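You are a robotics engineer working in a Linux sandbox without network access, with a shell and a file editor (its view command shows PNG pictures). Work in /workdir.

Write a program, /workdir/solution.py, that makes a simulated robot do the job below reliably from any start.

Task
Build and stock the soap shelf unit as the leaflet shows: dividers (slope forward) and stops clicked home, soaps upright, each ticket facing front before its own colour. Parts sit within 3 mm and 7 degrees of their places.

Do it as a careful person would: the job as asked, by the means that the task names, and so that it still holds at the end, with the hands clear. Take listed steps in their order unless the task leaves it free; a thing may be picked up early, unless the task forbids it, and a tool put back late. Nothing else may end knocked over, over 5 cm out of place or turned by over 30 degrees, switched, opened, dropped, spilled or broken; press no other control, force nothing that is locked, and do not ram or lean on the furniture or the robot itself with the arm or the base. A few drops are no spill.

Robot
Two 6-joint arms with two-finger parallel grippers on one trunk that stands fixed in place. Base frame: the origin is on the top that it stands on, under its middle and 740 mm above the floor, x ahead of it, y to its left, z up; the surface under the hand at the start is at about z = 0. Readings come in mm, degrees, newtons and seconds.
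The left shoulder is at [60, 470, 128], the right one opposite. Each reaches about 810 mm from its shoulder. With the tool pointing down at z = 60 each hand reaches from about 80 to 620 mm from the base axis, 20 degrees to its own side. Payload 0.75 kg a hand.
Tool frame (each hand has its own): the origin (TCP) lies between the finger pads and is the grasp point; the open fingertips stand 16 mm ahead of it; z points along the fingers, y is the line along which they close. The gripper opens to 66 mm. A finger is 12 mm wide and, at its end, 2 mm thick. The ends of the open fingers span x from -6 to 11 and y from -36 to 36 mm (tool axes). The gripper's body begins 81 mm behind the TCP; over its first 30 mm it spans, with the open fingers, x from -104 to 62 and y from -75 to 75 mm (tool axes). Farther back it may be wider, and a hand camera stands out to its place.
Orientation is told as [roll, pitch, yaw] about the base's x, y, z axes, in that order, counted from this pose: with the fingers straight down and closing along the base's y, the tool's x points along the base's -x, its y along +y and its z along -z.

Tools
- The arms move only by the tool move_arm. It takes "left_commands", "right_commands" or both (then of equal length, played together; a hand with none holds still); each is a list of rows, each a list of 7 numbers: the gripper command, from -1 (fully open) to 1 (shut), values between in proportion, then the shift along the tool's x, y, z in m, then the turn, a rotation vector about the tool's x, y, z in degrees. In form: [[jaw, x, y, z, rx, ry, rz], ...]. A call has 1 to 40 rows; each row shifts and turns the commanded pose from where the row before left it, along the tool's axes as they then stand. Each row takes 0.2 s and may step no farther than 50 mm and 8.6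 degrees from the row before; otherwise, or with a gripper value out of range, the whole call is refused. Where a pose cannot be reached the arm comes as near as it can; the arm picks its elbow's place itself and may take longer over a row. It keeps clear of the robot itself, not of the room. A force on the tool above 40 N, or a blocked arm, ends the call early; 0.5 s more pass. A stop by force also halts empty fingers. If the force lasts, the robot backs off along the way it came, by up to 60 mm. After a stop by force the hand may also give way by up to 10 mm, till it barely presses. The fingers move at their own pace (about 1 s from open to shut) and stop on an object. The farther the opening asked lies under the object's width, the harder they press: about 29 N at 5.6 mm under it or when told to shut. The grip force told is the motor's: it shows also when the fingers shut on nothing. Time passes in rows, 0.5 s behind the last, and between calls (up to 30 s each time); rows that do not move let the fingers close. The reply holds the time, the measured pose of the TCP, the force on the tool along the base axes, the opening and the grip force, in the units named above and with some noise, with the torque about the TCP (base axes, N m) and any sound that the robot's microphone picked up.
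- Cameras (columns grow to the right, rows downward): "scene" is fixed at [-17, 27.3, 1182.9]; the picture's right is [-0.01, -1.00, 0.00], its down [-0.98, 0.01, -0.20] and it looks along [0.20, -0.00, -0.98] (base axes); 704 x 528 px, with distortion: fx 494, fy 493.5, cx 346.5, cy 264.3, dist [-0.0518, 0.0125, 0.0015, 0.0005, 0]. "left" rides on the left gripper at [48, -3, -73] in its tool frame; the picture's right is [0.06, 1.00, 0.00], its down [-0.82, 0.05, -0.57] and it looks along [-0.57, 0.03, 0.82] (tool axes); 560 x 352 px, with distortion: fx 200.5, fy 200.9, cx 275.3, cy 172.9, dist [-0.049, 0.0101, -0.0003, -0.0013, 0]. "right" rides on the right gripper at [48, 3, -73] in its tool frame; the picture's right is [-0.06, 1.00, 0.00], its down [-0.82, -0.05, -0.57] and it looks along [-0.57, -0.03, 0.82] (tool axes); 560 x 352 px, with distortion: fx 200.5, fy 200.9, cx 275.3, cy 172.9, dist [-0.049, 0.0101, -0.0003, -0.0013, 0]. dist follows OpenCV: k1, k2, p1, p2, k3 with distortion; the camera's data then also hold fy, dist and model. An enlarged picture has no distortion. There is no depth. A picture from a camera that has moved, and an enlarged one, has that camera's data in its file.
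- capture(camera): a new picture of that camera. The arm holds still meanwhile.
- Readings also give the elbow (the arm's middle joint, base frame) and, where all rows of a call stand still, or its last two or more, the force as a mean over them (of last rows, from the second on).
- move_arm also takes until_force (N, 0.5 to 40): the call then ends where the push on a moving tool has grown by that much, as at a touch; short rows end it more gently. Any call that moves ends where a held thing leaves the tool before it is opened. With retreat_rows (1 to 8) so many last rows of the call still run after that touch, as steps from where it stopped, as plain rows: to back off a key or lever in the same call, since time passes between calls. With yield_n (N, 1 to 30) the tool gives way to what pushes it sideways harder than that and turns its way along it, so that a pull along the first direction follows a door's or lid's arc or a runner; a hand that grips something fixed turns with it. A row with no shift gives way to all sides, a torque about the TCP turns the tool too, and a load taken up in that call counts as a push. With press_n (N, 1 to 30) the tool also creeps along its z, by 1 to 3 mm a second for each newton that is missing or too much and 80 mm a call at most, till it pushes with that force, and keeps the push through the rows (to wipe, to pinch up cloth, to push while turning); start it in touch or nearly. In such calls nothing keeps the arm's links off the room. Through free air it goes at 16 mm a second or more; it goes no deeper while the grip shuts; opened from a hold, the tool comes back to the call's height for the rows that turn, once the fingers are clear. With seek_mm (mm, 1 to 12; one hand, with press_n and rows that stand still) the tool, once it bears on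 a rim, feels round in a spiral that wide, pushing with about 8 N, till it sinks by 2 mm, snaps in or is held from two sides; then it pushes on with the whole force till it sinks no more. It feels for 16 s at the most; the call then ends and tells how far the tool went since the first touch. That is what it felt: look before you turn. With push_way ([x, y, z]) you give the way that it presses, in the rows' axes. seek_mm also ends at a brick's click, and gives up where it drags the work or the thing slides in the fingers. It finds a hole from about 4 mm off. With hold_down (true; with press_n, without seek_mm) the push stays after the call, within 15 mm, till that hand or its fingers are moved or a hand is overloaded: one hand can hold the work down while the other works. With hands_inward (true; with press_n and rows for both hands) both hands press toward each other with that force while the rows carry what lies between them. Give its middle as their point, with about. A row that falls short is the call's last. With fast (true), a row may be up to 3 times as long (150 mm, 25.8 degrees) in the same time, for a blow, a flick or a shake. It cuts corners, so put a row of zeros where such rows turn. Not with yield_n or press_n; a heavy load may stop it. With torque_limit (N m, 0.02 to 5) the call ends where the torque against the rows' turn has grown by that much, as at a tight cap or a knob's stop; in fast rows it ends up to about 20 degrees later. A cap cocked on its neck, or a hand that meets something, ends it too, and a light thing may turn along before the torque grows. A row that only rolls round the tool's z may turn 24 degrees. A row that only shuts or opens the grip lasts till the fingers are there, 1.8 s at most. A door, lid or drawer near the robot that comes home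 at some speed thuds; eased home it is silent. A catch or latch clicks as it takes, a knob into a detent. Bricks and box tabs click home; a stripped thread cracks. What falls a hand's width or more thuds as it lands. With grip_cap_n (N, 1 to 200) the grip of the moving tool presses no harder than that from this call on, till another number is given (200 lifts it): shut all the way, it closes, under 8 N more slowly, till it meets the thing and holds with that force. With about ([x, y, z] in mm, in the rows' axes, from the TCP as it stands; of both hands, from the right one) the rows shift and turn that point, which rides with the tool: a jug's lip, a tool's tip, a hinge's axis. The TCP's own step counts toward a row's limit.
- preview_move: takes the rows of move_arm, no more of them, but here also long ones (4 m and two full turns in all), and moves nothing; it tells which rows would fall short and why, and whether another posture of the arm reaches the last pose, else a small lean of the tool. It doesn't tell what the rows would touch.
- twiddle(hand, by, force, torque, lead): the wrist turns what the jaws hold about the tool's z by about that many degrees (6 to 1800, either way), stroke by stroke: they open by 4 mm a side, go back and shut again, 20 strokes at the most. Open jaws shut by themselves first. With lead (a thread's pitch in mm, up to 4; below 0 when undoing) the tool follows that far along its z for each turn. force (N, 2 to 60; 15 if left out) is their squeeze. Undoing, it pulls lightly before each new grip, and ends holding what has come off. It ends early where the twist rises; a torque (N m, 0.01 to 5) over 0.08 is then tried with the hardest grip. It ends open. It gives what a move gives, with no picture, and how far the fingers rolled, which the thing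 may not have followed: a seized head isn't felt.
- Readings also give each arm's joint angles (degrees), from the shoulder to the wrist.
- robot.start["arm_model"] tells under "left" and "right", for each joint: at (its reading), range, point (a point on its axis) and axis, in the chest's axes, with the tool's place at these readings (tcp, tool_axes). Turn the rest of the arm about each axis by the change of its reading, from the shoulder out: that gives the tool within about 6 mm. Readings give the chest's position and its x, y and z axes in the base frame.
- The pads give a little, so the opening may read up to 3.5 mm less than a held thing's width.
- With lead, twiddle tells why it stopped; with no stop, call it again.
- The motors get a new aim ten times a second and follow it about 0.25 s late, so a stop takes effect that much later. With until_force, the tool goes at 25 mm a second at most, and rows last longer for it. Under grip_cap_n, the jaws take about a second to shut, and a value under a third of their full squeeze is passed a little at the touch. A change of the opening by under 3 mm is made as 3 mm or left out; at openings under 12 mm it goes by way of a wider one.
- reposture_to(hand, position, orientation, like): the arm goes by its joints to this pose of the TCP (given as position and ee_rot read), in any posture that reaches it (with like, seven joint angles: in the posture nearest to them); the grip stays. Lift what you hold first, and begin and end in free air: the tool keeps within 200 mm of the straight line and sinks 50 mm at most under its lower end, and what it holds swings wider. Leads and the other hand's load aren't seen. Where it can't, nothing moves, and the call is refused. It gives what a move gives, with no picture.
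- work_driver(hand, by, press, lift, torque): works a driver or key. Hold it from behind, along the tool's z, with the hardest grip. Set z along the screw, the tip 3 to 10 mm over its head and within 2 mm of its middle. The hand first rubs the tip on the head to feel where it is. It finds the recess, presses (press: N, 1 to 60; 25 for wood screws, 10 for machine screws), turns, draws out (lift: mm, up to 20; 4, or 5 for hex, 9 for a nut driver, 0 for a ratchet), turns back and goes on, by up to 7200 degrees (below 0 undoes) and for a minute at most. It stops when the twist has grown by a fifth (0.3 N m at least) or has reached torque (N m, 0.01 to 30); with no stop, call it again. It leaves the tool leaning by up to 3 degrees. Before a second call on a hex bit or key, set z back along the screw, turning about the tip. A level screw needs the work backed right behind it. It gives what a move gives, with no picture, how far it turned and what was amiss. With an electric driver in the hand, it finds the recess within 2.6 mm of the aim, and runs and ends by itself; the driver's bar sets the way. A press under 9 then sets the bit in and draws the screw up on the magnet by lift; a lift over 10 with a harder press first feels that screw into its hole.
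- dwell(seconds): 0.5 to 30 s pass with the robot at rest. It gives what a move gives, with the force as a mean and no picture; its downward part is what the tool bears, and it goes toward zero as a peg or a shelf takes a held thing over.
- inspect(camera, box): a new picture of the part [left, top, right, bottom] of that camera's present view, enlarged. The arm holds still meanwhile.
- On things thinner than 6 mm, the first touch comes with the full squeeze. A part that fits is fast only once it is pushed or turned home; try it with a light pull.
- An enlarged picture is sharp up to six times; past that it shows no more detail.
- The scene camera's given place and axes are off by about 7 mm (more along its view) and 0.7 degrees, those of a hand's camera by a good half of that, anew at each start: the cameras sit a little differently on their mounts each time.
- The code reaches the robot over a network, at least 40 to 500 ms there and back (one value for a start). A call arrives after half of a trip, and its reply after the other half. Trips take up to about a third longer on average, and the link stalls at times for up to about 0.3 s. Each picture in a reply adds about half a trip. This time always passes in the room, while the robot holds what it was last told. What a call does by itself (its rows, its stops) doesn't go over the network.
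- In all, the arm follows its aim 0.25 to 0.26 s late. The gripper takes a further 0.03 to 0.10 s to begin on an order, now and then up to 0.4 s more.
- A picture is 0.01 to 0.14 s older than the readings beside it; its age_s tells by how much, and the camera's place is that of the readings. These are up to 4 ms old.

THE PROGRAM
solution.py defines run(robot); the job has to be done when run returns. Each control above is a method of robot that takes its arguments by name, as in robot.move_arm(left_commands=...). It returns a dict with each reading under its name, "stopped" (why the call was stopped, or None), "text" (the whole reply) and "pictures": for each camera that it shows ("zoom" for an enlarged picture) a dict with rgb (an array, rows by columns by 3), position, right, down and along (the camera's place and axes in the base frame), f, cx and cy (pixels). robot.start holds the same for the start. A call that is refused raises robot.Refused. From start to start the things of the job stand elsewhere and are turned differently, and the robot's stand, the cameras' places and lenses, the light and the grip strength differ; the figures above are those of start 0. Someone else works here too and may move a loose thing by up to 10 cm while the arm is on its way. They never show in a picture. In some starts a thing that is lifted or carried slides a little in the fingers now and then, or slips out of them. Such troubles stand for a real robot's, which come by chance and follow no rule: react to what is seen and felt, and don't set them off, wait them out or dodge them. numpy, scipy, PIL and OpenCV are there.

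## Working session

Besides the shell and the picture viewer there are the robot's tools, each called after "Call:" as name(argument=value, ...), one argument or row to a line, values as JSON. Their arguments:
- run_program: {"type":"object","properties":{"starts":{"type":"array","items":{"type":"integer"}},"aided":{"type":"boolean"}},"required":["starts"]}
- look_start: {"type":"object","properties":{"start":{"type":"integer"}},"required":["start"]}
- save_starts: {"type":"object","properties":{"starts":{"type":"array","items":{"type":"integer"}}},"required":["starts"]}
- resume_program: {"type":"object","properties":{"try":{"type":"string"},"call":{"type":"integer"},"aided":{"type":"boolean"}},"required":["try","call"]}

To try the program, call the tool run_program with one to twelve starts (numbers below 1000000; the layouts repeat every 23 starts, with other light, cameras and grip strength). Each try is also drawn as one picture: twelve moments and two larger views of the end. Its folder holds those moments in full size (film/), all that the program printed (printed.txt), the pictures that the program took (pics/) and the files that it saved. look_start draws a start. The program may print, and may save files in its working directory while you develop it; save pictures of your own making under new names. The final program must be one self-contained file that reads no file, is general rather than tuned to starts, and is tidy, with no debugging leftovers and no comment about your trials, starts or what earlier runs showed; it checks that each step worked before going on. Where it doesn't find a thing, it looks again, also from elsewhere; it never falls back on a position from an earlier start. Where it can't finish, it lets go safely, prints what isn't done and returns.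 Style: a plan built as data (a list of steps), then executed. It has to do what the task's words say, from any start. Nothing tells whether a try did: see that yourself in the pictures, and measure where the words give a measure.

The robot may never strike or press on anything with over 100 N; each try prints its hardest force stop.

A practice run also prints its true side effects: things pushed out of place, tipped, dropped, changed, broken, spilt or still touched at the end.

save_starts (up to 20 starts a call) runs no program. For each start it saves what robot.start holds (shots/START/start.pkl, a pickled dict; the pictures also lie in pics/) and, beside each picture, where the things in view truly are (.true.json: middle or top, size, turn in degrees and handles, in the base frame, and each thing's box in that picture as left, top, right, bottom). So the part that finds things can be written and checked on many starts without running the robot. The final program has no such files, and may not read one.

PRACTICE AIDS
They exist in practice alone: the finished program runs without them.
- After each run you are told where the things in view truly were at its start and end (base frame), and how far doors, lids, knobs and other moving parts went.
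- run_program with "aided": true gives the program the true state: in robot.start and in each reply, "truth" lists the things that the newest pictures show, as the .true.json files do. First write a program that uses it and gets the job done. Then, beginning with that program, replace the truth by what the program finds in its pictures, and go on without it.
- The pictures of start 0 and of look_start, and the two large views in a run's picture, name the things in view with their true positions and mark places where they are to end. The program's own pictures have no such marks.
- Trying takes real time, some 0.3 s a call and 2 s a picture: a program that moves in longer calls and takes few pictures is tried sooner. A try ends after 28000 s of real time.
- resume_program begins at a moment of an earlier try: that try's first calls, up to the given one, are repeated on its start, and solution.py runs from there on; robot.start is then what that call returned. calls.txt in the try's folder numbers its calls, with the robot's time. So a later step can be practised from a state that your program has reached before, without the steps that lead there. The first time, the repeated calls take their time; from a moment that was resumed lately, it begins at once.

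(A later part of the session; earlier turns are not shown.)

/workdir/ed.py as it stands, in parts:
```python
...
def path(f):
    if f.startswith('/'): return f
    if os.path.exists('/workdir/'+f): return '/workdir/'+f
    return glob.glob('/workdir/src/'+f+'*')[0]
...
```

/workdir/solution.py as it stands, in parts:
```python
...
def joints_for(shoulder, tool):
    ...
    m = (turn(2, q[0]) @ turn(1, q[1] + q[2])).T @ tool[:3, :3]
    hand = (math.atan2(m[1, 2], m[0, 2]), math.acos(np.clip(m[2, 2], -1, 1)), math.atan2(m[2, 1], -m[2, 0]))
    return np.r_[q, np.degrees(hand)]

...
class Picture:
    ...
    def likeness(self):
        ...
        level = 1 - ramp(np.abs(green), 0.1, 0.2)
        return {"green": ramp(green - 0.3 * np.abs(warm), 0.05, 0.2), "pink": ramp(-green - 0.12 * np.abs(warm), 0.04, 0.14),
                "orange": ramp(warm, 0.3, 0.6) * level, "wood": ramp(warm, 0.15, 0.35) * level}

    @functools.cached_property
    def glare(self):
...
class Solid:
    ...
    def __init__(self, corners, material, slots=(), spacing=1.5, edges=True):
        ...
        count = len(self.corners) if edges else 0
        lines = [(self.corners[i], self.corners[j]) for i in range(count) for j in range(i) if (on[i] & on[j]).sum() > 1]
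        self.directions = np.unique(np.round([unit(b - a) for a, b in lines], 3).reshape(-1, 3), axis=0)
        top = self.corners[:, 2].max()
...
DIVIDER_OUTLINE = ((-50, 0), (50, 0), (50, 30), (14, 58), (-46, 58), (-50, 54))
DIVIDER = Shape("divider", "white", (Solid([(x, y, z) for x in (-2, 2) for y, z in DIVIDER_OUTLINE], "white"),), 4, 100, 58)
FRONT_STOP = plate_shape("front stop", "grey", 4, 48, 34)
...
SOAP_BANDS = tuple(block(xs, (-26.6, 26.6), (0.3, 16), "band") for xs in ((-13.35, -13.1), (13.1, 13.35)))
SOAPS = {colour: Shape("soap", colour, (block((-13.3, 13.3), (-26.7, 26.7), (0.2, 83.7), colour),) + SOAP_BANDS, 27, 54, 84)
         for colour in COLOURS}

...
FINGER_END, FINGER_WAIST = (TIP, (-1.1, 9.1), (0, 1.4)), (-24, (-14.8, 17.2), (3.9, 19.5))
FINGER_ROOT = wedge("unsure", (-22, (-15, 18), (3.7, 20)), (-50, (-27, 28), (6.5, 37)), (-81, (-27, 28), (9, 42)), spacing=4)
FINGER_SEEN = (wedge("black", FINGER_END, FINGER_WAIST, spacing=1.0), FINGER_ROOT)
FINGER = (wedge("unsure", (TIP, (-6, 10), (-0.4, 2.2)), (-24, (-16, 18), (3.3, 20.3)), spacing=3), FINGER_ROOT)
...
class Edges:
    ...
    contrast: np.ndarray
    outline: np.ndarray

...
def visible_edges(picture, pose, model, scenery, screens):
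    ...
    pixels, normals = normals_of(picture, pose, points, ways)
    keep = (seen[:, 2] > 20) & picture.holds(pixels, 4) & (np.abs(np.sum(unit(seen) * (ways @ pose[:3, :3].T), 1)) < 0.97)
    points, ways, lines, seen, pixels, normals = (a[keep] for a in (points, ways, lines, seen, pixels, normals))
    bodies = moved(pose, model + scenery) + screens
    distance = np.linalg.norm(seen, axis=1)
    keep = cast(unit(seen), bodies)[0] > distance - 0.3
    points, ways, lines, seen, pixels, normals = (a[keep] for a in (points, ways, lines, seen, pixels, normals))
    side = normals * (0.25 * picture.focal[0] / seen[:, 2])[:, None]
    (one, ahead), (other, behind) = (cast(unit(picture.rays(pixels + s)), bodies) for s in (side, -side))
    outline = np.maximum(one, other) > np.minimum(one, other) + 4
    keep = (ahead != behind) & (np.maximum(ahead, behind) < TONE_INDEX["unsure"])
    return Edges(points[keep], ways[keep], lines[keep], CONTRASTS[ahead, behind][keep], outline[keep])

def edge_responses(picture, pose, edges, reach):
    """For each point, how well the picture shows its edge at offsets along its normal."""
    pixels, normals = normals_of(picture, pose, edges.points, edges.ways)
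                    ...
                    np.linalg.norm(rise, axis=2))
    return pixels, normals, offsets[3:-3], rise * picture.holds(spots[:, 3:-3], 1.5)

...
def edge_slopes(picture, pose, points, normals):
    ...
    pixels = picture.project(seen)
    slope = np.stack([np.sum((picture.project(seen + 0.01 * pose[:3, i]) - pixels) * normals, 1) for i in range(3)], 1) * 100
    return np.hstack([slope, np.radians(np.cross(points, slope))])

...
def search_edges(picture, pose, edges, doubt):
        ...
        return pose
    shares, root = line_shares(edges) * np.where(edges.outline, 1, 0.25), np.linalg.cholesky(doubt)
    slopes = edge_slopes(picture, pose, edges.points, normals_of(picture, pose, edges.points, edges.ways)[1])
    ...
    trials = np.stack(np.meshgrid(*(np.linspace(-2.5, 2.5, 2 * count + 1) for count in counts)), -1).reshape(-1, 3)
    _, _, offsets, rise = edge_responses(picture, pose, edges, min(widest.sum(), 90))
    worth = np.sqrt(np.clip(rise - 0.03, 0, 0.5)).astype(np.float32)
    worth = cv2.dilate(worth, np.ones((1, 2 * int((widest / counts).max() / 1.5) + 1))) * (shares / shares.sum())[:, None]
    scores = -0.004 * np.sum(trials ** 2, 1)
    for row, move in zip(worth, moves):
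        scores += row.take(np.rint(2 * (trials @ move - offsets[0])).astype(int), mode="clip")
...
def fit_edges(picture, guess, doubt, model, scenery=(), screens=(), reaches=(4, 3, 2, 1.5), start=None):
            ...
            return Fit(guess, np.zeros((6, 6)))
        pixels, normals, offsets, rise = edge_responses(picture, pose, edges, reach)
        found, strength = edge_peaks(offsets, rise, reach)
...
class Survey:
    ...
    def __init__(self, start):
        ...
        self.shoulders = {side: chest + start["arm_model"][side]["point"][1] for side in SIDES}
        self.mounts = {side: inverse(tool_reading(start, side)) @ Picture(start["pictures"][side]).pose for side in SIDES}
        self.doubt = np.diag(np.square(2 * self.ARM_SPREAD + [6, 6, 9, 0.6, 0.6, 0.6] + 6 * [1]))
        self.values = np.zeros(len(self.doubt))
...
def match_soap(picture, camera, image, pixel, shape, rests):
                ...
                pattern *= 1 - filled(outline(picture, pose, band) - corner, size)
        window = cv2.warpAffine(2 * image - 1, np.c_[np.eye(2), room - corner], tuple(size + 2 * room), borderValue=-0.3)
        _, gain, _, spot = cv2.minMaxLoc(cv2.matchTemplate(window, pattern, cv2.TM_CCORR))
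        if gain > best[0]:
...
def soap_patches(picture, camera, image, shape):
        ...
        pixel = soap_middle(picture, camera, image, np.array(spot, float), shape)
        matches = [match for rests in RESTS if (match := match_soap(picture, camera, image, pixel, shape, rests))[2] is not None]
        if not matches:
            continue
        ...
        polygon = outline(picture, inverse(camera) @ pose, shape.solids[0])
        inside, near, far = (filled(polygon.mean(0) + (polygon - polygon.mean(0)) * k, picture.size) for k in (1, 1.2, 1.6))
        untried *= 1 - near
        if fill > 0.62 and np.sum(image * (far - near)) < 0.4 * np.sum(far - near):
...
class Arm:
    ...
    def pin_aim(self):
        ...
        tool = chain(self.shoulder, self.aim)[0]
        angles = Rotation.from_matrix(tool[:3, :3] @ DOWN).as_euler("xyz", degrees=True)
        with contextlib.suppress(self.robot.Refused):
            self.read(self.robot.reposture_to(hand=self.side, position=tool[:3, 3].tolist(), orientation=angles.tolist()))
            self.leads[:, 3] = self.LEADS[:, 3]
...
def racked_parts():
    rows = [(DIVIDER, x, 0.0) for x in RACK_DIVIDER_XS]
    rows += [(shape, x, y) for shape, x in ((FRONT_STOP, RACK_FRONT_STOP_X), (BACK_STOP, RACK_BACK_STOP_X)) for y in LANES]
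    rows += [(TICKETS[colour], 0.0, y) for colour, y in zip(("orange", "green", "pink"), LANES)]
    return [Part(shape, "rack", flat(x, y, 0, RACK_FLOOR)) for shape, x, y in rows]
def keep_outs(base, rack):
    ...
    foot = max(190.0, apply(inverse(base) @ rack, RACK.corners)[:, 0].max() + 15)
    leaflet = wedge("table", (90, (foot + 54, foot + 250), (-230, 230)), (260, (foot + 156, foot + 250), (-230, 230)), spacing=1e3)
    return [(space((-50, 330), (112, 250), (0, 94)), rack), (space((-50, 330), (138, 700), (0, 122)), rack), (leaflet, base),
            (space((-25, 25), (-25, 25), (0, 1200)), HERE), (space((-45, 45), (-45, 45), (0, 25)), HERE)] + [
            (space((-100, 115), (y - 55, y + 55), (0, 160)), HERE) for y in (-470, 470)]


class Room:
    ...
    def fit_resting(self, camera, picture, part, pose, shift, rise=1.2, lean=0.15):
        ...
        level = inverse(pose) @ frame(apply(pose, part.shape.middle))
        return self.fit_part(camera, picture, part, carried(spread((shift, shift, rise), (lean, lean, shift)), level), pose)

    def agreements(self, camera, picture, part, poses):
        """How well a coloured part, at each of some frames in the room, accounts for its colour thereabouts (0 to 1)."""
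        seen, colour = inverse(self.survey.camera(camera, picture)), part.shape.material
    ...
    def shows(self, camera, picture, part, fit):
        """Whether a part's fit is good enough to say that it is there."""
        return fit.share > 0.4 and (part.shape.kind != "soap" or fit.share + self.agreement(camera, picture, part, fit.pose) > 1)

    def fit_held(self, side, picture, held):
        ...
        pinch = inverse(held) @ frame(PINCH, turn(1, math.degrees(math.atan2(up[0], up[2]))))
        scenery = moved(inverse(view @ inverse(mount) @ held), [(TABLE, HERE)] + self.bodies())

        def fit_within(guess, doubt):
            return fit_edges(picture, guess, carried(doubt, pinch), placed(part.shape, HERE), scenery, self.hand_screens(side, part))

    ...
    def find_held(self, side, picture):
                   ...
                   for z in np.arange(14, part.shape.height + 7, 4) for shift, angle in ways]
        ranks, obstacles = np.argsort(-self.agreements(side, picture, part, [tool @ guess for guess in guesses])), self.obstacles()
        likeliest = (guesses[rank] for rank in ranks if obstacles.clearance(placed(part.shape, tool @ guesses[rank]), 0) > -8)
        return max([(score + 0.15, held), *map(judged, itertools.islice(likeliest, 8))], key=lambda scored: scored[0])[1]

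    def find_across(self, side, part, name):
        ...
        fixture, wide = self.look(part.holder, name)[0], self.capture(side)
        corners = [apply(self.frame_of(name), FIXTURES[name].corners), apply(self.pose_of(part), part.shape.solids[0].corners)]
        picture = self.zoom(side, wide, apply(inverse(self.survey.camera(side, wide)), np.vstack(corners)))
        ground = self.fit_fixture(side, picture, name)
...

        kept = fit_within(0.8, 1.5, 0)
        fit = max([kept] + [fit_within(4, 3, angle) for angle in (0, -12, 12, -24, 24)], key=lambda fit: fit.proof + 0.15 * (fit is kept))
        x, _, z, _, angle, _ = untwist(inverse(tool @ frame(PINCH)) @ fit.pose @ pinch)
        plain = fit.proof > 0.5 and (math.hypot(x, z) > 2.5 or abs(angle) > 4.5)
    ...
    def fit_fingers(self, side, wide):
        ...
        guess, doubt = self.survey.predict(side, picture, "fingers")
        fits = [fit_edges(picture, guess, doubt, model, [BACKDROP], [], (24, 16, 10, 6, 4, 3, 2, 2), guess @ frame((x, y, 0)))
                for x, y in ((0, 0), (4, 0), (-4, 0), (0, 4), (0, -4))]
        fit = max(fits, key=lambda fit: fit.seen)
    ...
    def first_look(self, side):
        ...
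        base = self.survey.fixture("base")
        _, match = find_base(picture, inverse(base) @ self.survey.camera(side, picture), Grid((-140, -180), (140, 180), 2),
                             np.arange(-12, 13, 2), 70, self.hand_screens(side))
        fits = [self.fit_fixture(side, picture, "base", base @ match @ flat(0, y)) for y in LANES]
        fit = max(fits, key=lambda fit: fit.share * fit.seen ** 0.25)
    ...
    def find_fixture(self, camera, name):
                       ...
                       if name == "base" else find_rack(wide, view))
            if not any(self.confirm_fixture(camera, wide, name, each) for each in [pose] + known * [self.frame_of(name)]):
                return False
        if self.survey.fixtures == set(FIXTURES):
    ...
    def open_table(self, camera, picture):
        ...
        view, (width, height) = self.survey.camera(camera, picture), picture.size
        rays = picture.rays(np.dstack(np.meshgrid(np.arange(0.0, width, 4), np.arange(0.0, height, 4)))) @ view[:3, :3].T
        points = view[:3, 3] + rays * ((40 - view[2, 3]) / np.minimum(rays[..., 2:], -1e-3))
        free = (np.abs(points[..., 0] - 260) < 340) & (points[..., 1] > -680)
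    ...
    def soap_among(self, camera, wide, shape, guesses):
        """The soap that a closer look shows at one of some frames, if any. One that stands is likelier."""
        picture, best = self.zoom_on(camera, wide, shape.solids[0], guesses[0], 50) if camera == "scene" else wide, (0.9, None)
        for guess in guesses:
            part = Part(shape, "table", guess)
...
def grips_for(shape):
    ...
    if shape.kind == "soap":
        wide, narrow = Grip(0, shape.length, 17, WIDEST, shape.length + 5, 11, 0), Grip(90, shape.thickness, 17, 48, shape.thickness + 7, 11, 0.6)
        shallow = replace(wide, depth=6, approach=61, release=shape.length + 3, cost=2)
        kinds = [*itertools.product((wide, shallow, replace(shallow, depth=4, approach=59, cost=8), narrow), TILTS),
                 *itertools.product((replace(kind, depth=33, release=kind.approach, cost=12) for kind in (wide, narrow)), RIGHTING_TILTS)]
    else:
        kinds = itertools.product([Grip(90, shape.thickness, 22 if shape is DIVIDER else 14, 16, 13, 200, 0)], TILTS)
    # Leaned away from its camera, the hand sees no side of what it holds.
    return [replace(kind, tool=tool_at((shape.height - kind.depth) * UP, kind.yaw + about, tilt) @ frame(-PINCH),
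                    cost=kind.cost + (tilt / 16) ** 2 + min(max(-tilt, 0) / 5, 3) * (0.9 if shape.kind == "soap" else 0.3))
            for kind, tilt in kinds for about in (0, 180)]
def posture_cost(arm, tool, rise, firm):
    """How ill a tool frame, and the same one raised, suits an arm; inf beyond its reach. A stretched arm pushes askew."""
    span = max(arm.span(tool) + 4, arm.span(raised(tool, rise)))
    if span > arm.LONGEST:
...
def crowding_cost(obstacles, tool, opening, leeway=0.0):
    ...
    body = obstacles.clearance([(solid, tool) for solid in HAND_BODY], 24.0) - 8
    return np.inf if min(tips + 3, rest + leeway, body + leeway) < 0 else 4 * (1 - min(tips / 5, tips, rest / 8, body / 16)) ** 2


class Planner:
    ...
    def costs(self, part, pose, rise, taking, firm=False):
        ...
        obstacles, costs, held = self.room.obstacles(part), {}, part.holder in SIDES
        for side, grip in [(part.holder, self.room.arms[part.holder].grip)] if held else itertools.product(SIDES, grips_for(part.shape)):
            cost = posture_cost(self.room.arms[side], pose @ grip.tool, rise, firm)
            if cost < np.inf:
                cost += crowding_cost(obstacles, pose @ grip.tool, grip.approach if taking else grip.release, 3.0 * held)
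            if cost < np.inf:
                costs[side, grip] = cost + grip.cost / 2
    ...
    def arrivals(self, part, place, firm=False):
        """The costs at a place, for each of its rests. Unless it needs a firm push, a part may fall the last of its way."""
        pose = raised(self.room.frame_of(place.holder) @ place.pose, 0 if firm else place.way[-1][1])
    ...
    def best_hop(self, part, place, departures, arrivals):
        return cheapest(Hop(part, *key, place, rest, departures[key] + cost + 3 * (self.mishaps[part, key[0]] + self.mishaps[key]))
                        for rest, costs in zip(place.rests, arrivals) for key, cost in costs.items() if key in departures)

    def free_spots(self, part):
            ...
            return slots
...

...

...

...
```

```bash
cd /workdir && cp solution.py /tmp/sol_before_format.py && cp -r src /tmp/src_before_format && cat dev.py | head -50 && cat > /tmp/e11.py <<'EOF'
import sys;sys.path.insert(0,'/workdir')
from ed import sub
A,B,C,D,E,F,G,H,I,J,K='a_geo b_pic c_mod d_fit e_sur f_fin g_arm h_room i_pla j_han k_job'.split()
sub(A,'''    hand = (math.atan2(m[1, 2], m[0, 2]), math.acos(np.clip(m[2, 2], -1, 1)), math.atan2(m[2, 1], -m[2, 0]))
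    return np.r_[q, np.degrees(hand)]''','''    rest = (math.atan2(m[1, 2], m[0, 2]), math.acos(np.clip(m[2, 2], -1, 1)), math.atan2(m[2, 1], -m[2, 0]))
    return np.r_[q, np.degrees(rest)]''')
sub(B,'''0.05, 0.2), "pink": ramp(-green - 0.12 * np.abs(warm), 0.04, 0.14),
                "orange": ramp(warm, 0.3, 0.6) * level, "wood"''','''0.05, 0.2),
                "pink": ramp(-green - 0.12 * np.abs(warm), 0.04, 0.14),
                "orange": ramp(warm, 0.3, 0.6) * level,
                "wood"''')
sub(C,'''        lines = [(self.corners[i], self.corners[j]) for i in range(count) for j in range(i) if (on[i] & on[j]).sum() > 1]''',
'''        lines = [(self.corners[i], self.corners[j])
                 for i in range(count) for j in range(i) if (on[i] & on[j]).sum() > 1]''')
sub(C,'''DIVIDER = Shape("divider", "white", (Solid([(x, y, z) for x in (-2, 2) for y, z in DIVIDER_OUTLINE], "white"),), 4, 100, 58)''',
'''DIVIDER_BODY = Solid([(x, y, z) for x in (-2, 2) for y, z in DIVIDER_OUTLINE], "white")
DIVIDER = Shape("divider", "white", (DIVIDER_BODY,), 4, 100, 58)''')
sub(C,'''SOAPS = {colour: Shape("soap", colour, (block((-13.3, 13.3), (-26.7, 26.7), (0.2, 83.7), colour),) + SOAP_BANDS, 27, 54, 84)
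         for colour in COLOURS}''','''SOAP_EXTENT = (-13.3, 13.3), (-26.7, 26.7), (0.2, 83.7)
SOAPS = {colour: Shape("soap", colour, (block(*SOAP_EXTENT, colour), *SOAP_BANDS), 27, 54, 84) for colour in COLOURS}''')
sub(C,'''(-50, (-27, 28), (6.5, 37)), (-81, (-27, 28), (9, 42)), spacing=4)''','''(-50, (-27, 28), (6.5, 37)), (-81, (-27, 28), (9, 42)),
                    spacing=4)''')
sub(D,'''    keep = (seen[:, 2] > 20) & picture.holds(pixels, 4) & (np.abs(np.sum(unit(seen) * (ways @ pose[:3, :3].T), 1)) < 0.97)
''','''    end_on = np.abs(np.sum(unit(seen) * (ways @ pose[:3, :3].T), 1)) >= 0.97
    keep = (seen[:, 2] > 20) & picture.holds(pixels, 4) & ~end_on
''')
sub(D,'''    distance = np.linalg.norm(seen, axis=1)
    keep = cast(unit(seen), bodies)[0] > distance - 0.3
''','''    keep = cast(unit(seen), bodies)[0] > np.linalg.norm(seen, axis=1) - 0.3
''')
sub(D,'''    outline = np.maximum(one, other) > np.minimum(one, other) + 4
''','''    on_outline = np.maximum(one, other) > np.minimum(one, other) + 4
''')
sub(D,'[keep], outline[keep])','[keep], on_outline[keep])')
sub(D,'''    outline: np.ndarray''','''    on_outline: np.ndarray''')
sub(D,'np.where(edges.outline, 1, 0.25)','np.where(edges.on_outline, 1, 0.25)')
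sub(D,'''    slope = np.stack([np.sum((picture.project(seen + 0.01 * pose[:3, i]) - pixels) * normals, 1) for i in range(3)], 1) * 100
''','''    moves = [picture.project(seen + 0.01 * pose[:3, i]) - pixels for i in range(3)]
    slope = np.stack([np.sum(move * normals, 1) for move in moves], 1) * 100
''')
sub(D,'''    worth = cv2.dilate(worth, np.ones((1, 2 * int((widest / counts).max() / 1.5) + 1))) * (shares / shares.sum())[:, None]
''','''    worth = cv2.dilate(worth, np.ones((1, 2 * int((widest / counts).max() / 1.5) + 1)))
    worth = worth * (shares / shares.sum())[:, None]
''')
sub(D,'''    return pixels, normals, offsets[3:-3], rise''','''    return normals, offsets[3:-3], rise''')
sub(D,'''    _, _, offsets, rise = edge_responses''','''    _, offsets, rise = edge_responses''')
sub(D,'''        pixels, normals, offsets, rise = edge_responses''','''        normals, offsets, rise = edge_responses''')
sub(D,'''    """For each point, how well the picture shows its edge at offsets along its normal."""''','''    """The points' normals, some offsets along them, and how well the picture shows each edge at each offset."""''')
sub(E,'''Picture(start["pictures"][side]).pose for side in SIDES}''','''Picture(start["pictures"][side]).pose
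                       for side in SIDES}''')
sub(F,'''        window = cv2.warpAffine(2 * image - 1, np.c_[np.eye(2), room - corner], tuple(size + 2 * room), borderValue=-0.3)
''','''        shift = np.c_[np.eye(2), room - corner]
        window = cv2.warpAffine(2 * image - 1, shift, tuple(size + 2 * room), borderValue=-0.3)
''')
sub(F,'''        matches = [match for rests in RESTS if (match := match_soap(picture, camera, image, pixel, shape, rests))[2] is not None]
''','''        matches = [match_soap(picture, camera, image, pixel, shape, rests) for rests in RESTS]
        matches = [match for match in matches if match[2] is not None]
''')
sub(F,'''        inside, near, far = (filled(polygon.mean(0) + (polygon - polygon.mean(0)) * k, picture.size) for k in (1, 1.2, 1.6))
''','''        middle = polygon.mean(0)
        inside, near, far = (filled(middle + (polygon - middle) * scale, picture.size) for scale in (1, 1.2, 1.6))
''')
sub(G,'''        angles = Rotation.from_matrix(tool[:3, :3] @ DOWN).as_euler("xyz", degrees=True)
''','''        angles = Rotation.from_matrix(tool[:3, :3] @ DOWN).as_euler("xyz", degrees=True).tolist()
''')
sub(G,'orientation=angles.tolist()))','orientation=angles))')
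sub(H,'''    rows += [(shape, x, y) for shape, x in ((FRONT_STOP, RACK_FRONT_STOP_X), (BACK_STOP, RACK_BACK_STOP_X)) for y in LANES]
''','''    rows += [(FRONT_STOP, RACK_FRONT_STOP_X, y) for y in LANES]
    rows += [(BACK_STOP, RACK_BACK_STOP_X, y) for y in LANES]
''')
sub(H,'''    leaflet = wedge("table", (90, (foot + 54, foot + 250), (-230, 230)), (260, (foot + 156, foot + 250), (-230, 230)), spacing=1e3)
    return [(space((-50, 330), (112, 250), (0, 94)), rack), (space((-50, 330), (138, 700), (0, 122)), rack), (leaflet, base),
            (space((-25, 25), (-25, 25), (0, 1200)), HERE), (space((-45, 45), (-45, 45), (0, 25)), HERE)] + [
            (space((-100, 115), (y - 55, y + 55), (0, 160)), HERE) for y in (-470, 470)]
''','''    sections = (90, (foot + 54, foot + 250), (-230, 230)), (260, (foot + 156, foot + 250), (-230, 230))
    kit = [(space((-50, 330), (112, 250), (0, 94)), rack), (space((-50, 330), (138, 700), (0, 122)), rack)]
    leaflet = [(wedge("table", *sections, spacing=1e3), base)]
    pole = [(space((-25, 25), (-25, 25), (0, 1200)), HERE), (space((-45, 45), (-45, 45), (0, 25)), HERE)]
    feet = [(space((-100, 115), (y - 55, y + 55), (0, 160)), HERE) for y in (-470, 470)]
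    return kit + leaflet + pole + feet
''')
sub(H,'''        return self.fit_part(camera, picture, part, carried(spread((shift, shift, rise), (lean, lean, shift)), level), pose)
''','''        doubt = carried(spread((shift, shift, rise), (lean, lean, shift)), level)
        return self.fit_part(camera, picture, part, doubt, pose)
''')
sub(H,'''"""How well a coloured part, at each of some frames in the room, accounts for its colour thereabouts (0 to 1)."""''','''"""How well a coloured part, at each of some frames in the room, accounts for its colour there (0 to 1)."""''')
sub(H,'''        return fit.share > 0.4 and (part.shape.kind != "soap" or fit.share + self.agreement(camera, picture, part, fit.pose) > 1)
''','''        if part.shape.kind != "soap":
            return fit.share > 0.4
        return fit.share > 0.4 and fit.share + self.agreement(camera, picture, part, fit.pose) > 1
''')
sub(H,'''        scenery = moved(inverse(view @ inverse(mount) @ held), [(TABLE, HERE)] + self.bodies())
''','''        scenery = moved(inverse(view @ inverse(mount) @ held), [(TABLE, HERE)] + self.bodies())
        model, screens = placed(part.shape, HERE), self.hand_screens(side, part)
''')
sub(H,'''carried(doubt, pinch), placed(part.shape, HERE), scenery, self.hand_screens(side, part))''','''carried(doubt, pinch), model, scenery, screens)''')
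sub(H,'''        ranks, obstacles = np.argsort(-self.agreements(side, picture, part, [tool @ guess for guess in guesses])), self.obstacles()
        likeliest = (guesses[rank] for rank in ranks if obstacles.clearance(placed(part.shape, tool @ guesses[rank]), 0) > -8)
        return max([(score + 0.15, held), *map(judged, itertools.islice(likeliest, 8))], key=lambda scored: scored[0])[1]
''','''        poses, obstacles = [tool @ guess for guess in guesses], self.obstacles()
        likeliest = (guesses[rank] for rank in np.argsort(-self.agreements(side, picture, part, poses))
                     if obstacles.clearance(placed(part.shape, poses[rank]), 0) > -8)
        candidates = [(score + 0.15, held), *map(judged, itertools.islice(likeliest, 8))]
        return max(candidates, key=lambda scored: scored[0])[1]
''')
sub(H,'''FIXTURES[name].corners), apply(self.pose_of(part), part.shape.solids[0].corners)]''','''FIXTURES[name].corners),
                   apply(self.pose_of(part), part.shape.solids[0].corners)]''')
sub(H,'''        kept = fit_within(0.8, 1.5, 0)
        fit = max([kept] + [fit_within(4, 3, angle) for angle in (0, -12, 12, -24, 24)], key=lambda fit: fit.proof + 0.15 * (fit is kept))
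''','''        kept, slid = fit_within(0.8, 1.5, 0), [fit_within(4, 3, angle) for angle in (0, -12, 12, -24, 24)]
        fit = max([kept] + slid, key=lambda fit: fit.proof + 0.15 * (fit is kept))
''')
sub(H,'''        fits = [fit_edges(picture, guess, doubt, model, [BACKDROP], [], (24, 16, 10, 6, 4, 3, 2, 2), guess @ frame((x, y, 0)))
''','''        reaches = (24, 16, 10, 6, 4, 3, 2, 2)
        fits = [fit_edges(picture, guess, doubt, model, [BACKDROP], [], reaches, guess @ frame((x, y, 0)))
''')
sub(H,'''        _, match = find_base(picture, inverse(base) @ self.survey.camera(side, picture), Grid((-140, -180), (140, 180), 2),
                             np.arange(-12, 13, 2), 70, self.hand_screens(side))
''','''        view, grid = inverse(base) @ self.survey.camera(side, picture), Grid((-140, -180), (140, 180), 2)
        _, match = find_base(picture, view, grid, np.arange(-12, 13, 2), 70, self.hand_screens(side))
''')
sub(H,'''            if not any(self.confirm_fixture(camera, wide, name, each) for each in [pose] + known * [self.frame_of(name)]):
''','''            guesses = [pose, self.frame_of(name)] if known else [pose]
            if not any(self.confirm_fixture(camera, wide, name, guess) for guess in guesses):
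''')
sub(H,'''        rays = picture.rays(np.dstack(np.meshgrid(np.arange(0.0, width, 4), np.arange(0.0, height, 4)))) @ view[:3, :3].T
''','''        pixels = np.dstack(np.meshgrid(np.arange(0.0, width, 4), np.arange(0.0, height, 4)))
        rays = picture.rays(pixels) @ view[:3, :3].T
''')
sub(H,'''        picture, best = self.zoom_on(camera, wide, shape.solids[0], guesses[0], 50) if camera == "scene" else wide, (0.9, None)
''','''        picture = self.zoom_on(camera, wide, shape.solids[0], guesses[0], 50) if camera == "scene" else wide
        best = (0.9, None)
''')
sub(I,'''        wide, narrow = Grip(0, shape.length, 17, WIDEST, shape.length + 5, 11, 0), Grip(90, shape.thickness, 17, 48, shape.thickness + 7, 11, 0.6)
        shallow = replace(wide, depth=6, approach=61, release=shape.length + 3, cost=2)
        kinds = [*itertools.product((wide, shallow, replace(shallow, depth=4, approach=59, cost=8), narrow), TILTS),
                 *itertools.product((replace(kind, depth=33, release=kind.approach, cost=12) for kind in (wide, narrow)), RIGHTING_TILTS)]
''','''        wide = Grip(0, shape.length, 17, WIDEST, shape.length + 5, 11, 0)
        narrow = Grip(90, shape.thickness, 17, 48, shape.thickness + 7, 11, 0.6)
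        shallow = replace(wide, depth=6, approach=61, release=shape.length + 3, cost=2)
        pinch = replace(shallow, depth=4, approach=59, cost=8)
        steep = [replace(kind, depth=33, release=kind.approach, cost=12) for kind in (wide, narrow)]
        kinds = [*itertools.product((wide, shallow, pinch, narrow), TILTS), *itertools.product(steep, RIGHTING_TILTS)]
''')
sub(I,'''    # Leaned away from its camera, the hand sees no side of what it holds.
''','''    # Leaned away from its camera, the hand sees no side of what it holds.
    blindness = 0.9 if shape.kind == "soap" else 0.3
''')
sub(I,'''min(max(-tilt, 0) / 5, 3) * (0.9 if shape.kind == "soap" else 0.3))''','''min(max(-tilt, 0) / 5, 3) * blindness)''')
sub(I,'''"""How ill a tool frame, and the same one raised, suits an arm; inf beyond its reach. A stretched arm pushes askew."""''','''"""How ill a tool frame, and the same one raised, suits an arm; inf beyond its reach.
    A stretched arm pushes askew, which counts where the push has to be firm."""''')
sub(I,'''    return np.inf if min(tips + 3, rest + leeway, body + leeway) < 0 else 4 * (1 - min(tips / 5, tips, rest / 8, body / 16)) ** 2
''','''    if min(tips + 3, rest + leeway, body + leeway) < 0:
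        return np.inf
    return 4 * (1 - min(tips / 5, tips, rest / 8, body / 16)) ** 2
''')
sub(I,'''        for side, grip in [(part.holder, self.room.arms[part.holder].grip)] if held else itertools.product(SIDES, grips_for(part.shape)):
            cost = posture_cost(self.room.arms[side], pose @ grip.tool, rise, firm)
            if cost < np.inf:
                cost += crowding_cost(obstacles, pose @ grip.tool, grip.approach if taking else grip.release, 3.0 * held)
''','''        sides, grips = ([part.holder], [self.room.arms[part.holder].grip]) if held else (SIDES, grips_for(part.shape))
        for side, grip in itertools.product(sides, grips):
            tool = pose @ grip.tool
            cost = posture_cost(self.room.arms[side], tool, rise, firm)
            if cost < np.inf:
                cost += crowding_cost(obstacles, tool, grip.approach if taking else grip.release, 3.0 * held)
''')
sub(I,'''"""The costs at a place, for each of its rests. Unless it needs a firm push, a part may fall the last of its way."""''','''"""The costs at a place, for each of its rests. A part that needs no firm push is let go just above it."""''')
sub(I,'''        return cheapest(Hop(part, *key, place, rest, departures[key] + cost + 3 * (self.mishaps[part, key[0]] + self.mishaps[key]))
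                        for rest, costs in zip(place.rests, arrivals) for key, cost in costs.items() if key in departures)
''','''        """The cheapest carry in a hand and grip that serve at both ends. Those that have met with trouble cost more."""
        hops = []
        for rest, costs in zip(place.rests, arrivals):
            for side, grip in filter(departures.__contains__, costs):
                mishaps = self.mishaps[part, side] + self.mishaps[side, grip]
                cost = departures[side, grip] + costs[side, grip] + 3 * mishaps
                hops.append(Hop(part, side, grip, place, rest, cost))
        return cheapest(hops)
'''.replace('filter(departures.__contains__, costs)','(key for key in costs if key in departures)'))
sub(I,'''*ONTO_TABLE, EITHER_FACE) for spot in''','''*ONTO_TABLE, EITHER_FACE)
                for spot in''')
sub(I,'''*ONTO_TABLE, (lie,)) for bed in''','''*ONTO_TABLE, (lie,))
                for bed in''')
sub(I,'''            hop = cheapest([hop] + [self.relay(part, departures[part], self.halts_for(part, slots), {place: arrivals[part]})
                                    for part in parts])
''','''            relays = [self.relay(part, departures[part], self.halts_for(part, slots), {place: arrivals[part]})
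                      for part in parts]
            hop = cheapest([hop] + relays)
''')
sub(I,'''"""Joint angles, if any, at which a parked hand sees the face of the plate in the other, well clear of everything."""''','''"""Joint angles, if any, at which a parked hand sees the face of the plate in the other, well clear of all."""''')
sub(I,'''        plate, obstacles = self.room.pose_of(other.load), Obstacles(self.room.obstacles().bodies + other.bodies(other.q))
''','''        plate = self.room.pose_of(other.load)
''')
sub(I,'''        return next((q for _, q in sorted(views, key=lambda view: view[0])
                     if all(obstacles.clearance(arm.bodies(each), 41) > 40 for each in np.linspace(q, arm.q, 10, endpoint=False))), None)
''','''        obstacles = Obstacles(self.room.obstacles().bodies + other.bodies(other.q))
        for _, q in sorted(views, key=lambda view: view[0]):
            if all(obstacles.clearance(arm.bodies(each), 41) > 40 for each in np.linspace(q, arm.q, 10, endpoint=False)):
                return q
        return None
'''.replace('''            if all(obstacles.clearance(arm.bodies(each), 41) > 40 for each in np.linspace(q, arm.q, 10, endpoint=False)):
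''','''            way = np.linspace(q, arm.q, 10, endpoint=False)
            if all(obstacles.clearance(arm.bodies(each), 41) > 40 for each in way):
'''))
sub(J,'''("right", 300, -170), ("left", 290, 40)''','''("right", 300, -170),
                ("left", 290, 40)''')
sub(J,'''"""Cameras to search with in turn: the scene camera over the clear bench, then both from each lookout of a hand."""''','''"""Cameras to search with in turn: the scene camera over the clear bench, then a hand's from each lookout."""''')
sub(J,'''            self.travel(arm, tool_at(self.room.frame_of("base")[:3, 3] + (x, y * arm.outward, z), yaw * arm.outward, tilt))
''','''            position = self.room.frame_of("base")[:3, 3] + (x, y * arm.outward, z)
            self.travel(arm, tool_at(position, yaw * arm.outward, tilt))
''')
sub(J,'''        return self.holder @ self.place.pose @ flat(*self.offset) @ frame((x, 0, z)) @ self.rest @ inverse(self.part.pose)
''','''        place = self.holder @ self.place.pose @ flat(*self.offset)
        return place @ frame((x, 0, z)) @ self.rest @ inverse(self.part.pose)
''')
sub(J,'''"""Bring the part into its place. A plate that was held up may have shifted in the fingers, so it is looked at."""''','''"""Bring the part into its place. A plate that was held up may have shifted, so the other hand looks at it."""''')
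s=open('/workdir/src/k_job.py').read();i=s.index('PLAN = [');j=s.index('SLOTS = [(step')
open('/workdir/src/k_job.py','w').write(s[:i]+'''PLAN = [
    *(Step(1, f"divider {number} from the right", DIVIDER, slot(DIVIDER_X, y, 90, 36))
      for number, y in enumerate(DIVIDER_YS[::-1], 1)),
    *(Step(2, f"{colour} lane's front stop", FRONT_STOP, slot(FRONT_STOP_X, y, 0, 60)) for colour, y in FROM_RIGHT),
    *(Step(3, f"{colour} lane's back stop", BACK_STOP, slot(BACK_STOP_X, y, 0, 70)) for colour, y in FROM_RIGHT),
    *(Step(4, f"{colour} ticket", TICKETS[colour], slot(TICKET_X, y, 0, 36)) for colour, y in FROM_RIGHT),
    *(Step(5, f"front {colour} soap", SOAPS[colour], shelf(FRONT_SOAP_X, y, INTO_FRONT_ROW))
      for colour, y in MIDDLE_LAST),
    *(Step(6, f"back {colour} soap", SOAPS[colour], shelf(BACK_SOAP_X, y, INTO_BACK_ROW))
      for colour, y in MIDDLE_LAST),
]

RACK_SLOTS = [(part.shape.kind, Place("rack", part.pose, INTO_RACK, AROUND_SLOT)) for part in racked_parts()]
'''+s[j:])
sub(K,'''WITHIN_LANE = (''','''INTO_RACK = ((0, 68), (0, 17), (0, 2))
WITHIN_LANE = (''')
sub(K,'''        return replace(step.place, way=WITHIN_LANE, offsets=((0, 0),), rests=(flat(0, 0, 180 * round(yaw_of(part.pose) / 180)),))
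''','''        same_face = flat(0, 0, 180 * round(yaw_of(part.pose) / 180))
        return replace(step.place, way=WITHIN_LANE, offsets=((0, 0),), rests=(same_face,))
''')
sub(K,'''        slots = [place for kind, place in SLOTS
                 if kind == step.shape.kind and place is not step.place and not self.room.occupant(place.holder, place.pose)]
''','''        """The next carry for a step: of the part that a hand still holds, or else of the handiest one."""
        slots = [place for kind, place in SLOTS if kind == step.shape.kind and place is not step.place
                 and not self.room.occupant(place.holder, place.pose)]
''')
sub(K,'''"""Go stage by stage. A step that fails is taken up again after the rest of its stage, which may be in its way."""''','''"""Go stage by stage. A step that fails is taken up again after the rest of its stage."""''')
sub(K,'''                    shares[part], part.pose = fit.share, slid_on_level(part.pose, inverse(seen) @ fit.pose, part.shape.middle)
''','''                    shares[part] = fit.share
                    part.pose = slid_on_level(part.pose, inverse(seen) @ fit.pose, part.shape.middle)
''')
EOF
python3 /tmp/e11.py && python3 build.py && awk 'length>120{print FILENAME": "FNR": "length}' src/*.py; wc -l solution.py; grep -n "fit_fingers" solution.py
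```

```text
import json, pickle, numpy as np, cv2
from PIL import Image
from mont import mont
np.set_printoptions(precision=2,suppress=True,linewidth=160)
def loadpic(p):
    p=p.replace('.png','')
    d=json.load(open(p+'.json')); d['rgb']=np.array(Image.open(p+'.png').convert('RGB')); return d
def proj(d,P):
    P=np.asarray(P,float)
    R=np.array([d['right'],d['down'],d['along']]); q=(P-np.array(d['position']))@R.T
    x=q[...,0]/q[...,2];y=q[...,1]/q[...,2]
    if 'dist' in d:
        k1,k2,p1,p2,k3=d['dist'];r=x*x+y*y;s=1+k1*r+k2*r*r
        x,y=x*s+2*p1*x*y+p2*(r+2*x*x),y*s+p1*(r+2*y*y)+2*p2*x*y
    return np.stack([d['f']*x+d['cx'],d.get('fy',d['f'])*y+d['cy']],-1)
def back(d,uv,z):
    uv=np.asarray(uv,float);R=np.array([d['right'],d['down'],d['along']])
    r=np.stack([(uv[...,0]-d['cx'])/d['f'],(uv[...,1]-d['cy'])/d['f'],np.ones(uv.shape[:-1])],-1)@R
    p=np.array(d['position']);return p+r*((z-p[2])/r[...,2])[...,None]
def rect(d,c,yaw,z,hx,hy,s):
    a=np.radians(yaw);xs=np.arange(hx,-hx,-1/s);ys=np.arange(hy,-hy,-1/s)
    X,Y=np.meshgrid(xs,ys,indexing='ij')
    P=np.stack([c[0]+X*np.cos(a)-Y*np.sin(a),c[1]+X*np.sin(a)+Y*np.cos(a),np.full_like(X,z)],-1)
    uv=proj(d,P).astype(np.float32)
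    return cv2.remap(d['rgb'],uv[...,0],uv[...,1],cv2.INTER_CUBIC)
import glob
def lastrun(n=1): return sorted(glob.glob('/workdir/runs/*'))[-n]
def loadlog(d):
    if isinstance(d,int): d=glob.glob('/workdir/runs/%03d_*'%d)[0]
    return pickle.load(open(d+'/log.pkl','rb'))
def picof(e,name=None):
    ps=e[2]['pictures'];p=dict(ps[name] if name else list(ps.values())[0])
    p['rgb']=cv2.imdecode(np.frombuffer(p['rgb'],np.uint8),1);return p
def overlay(p,pose,model,scenery=(),screens=(),scale=2,gain=None,img=None,col=(0,255,0)):
    import lib
    e=lib.visible_edges(p,pose,list(model),list(scenery),list(screens))
    if img is None:
        im=p.rgb.astype(float);g=gain or 130/np.percentile(im,75);im=np.clip(im*g,0,255).astype(np.uint8)
        im=cv2.resize(im,None,fx=scale,fy=scale,interpolation=cv2.INTER_CUBIC)
    else: im=img
    for u in p.project(lib.apply(pose,e.points)):
        u=(u+.5)*scale-.5
        cv2.circle(im,(int(u[0]*16),int(u[1]*16)),10,col,-1,cv2.LINE_AA,4)
    return im
def rd(r,h):
    import lib
    return lib.frame(r[h+'_position'],lib.Rotation.from_euler('xyz',r[h+'_ee_rot'],degrees=True).as_matrix()@lib.DOWN)
class Run:
    """restore the program's state at a picture call"""
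    def __init__(s,d):
2197 solution.py
1366:    def fit_fingers(self, side, wide):
1394:        self.fit_fingers(side, picture)
```

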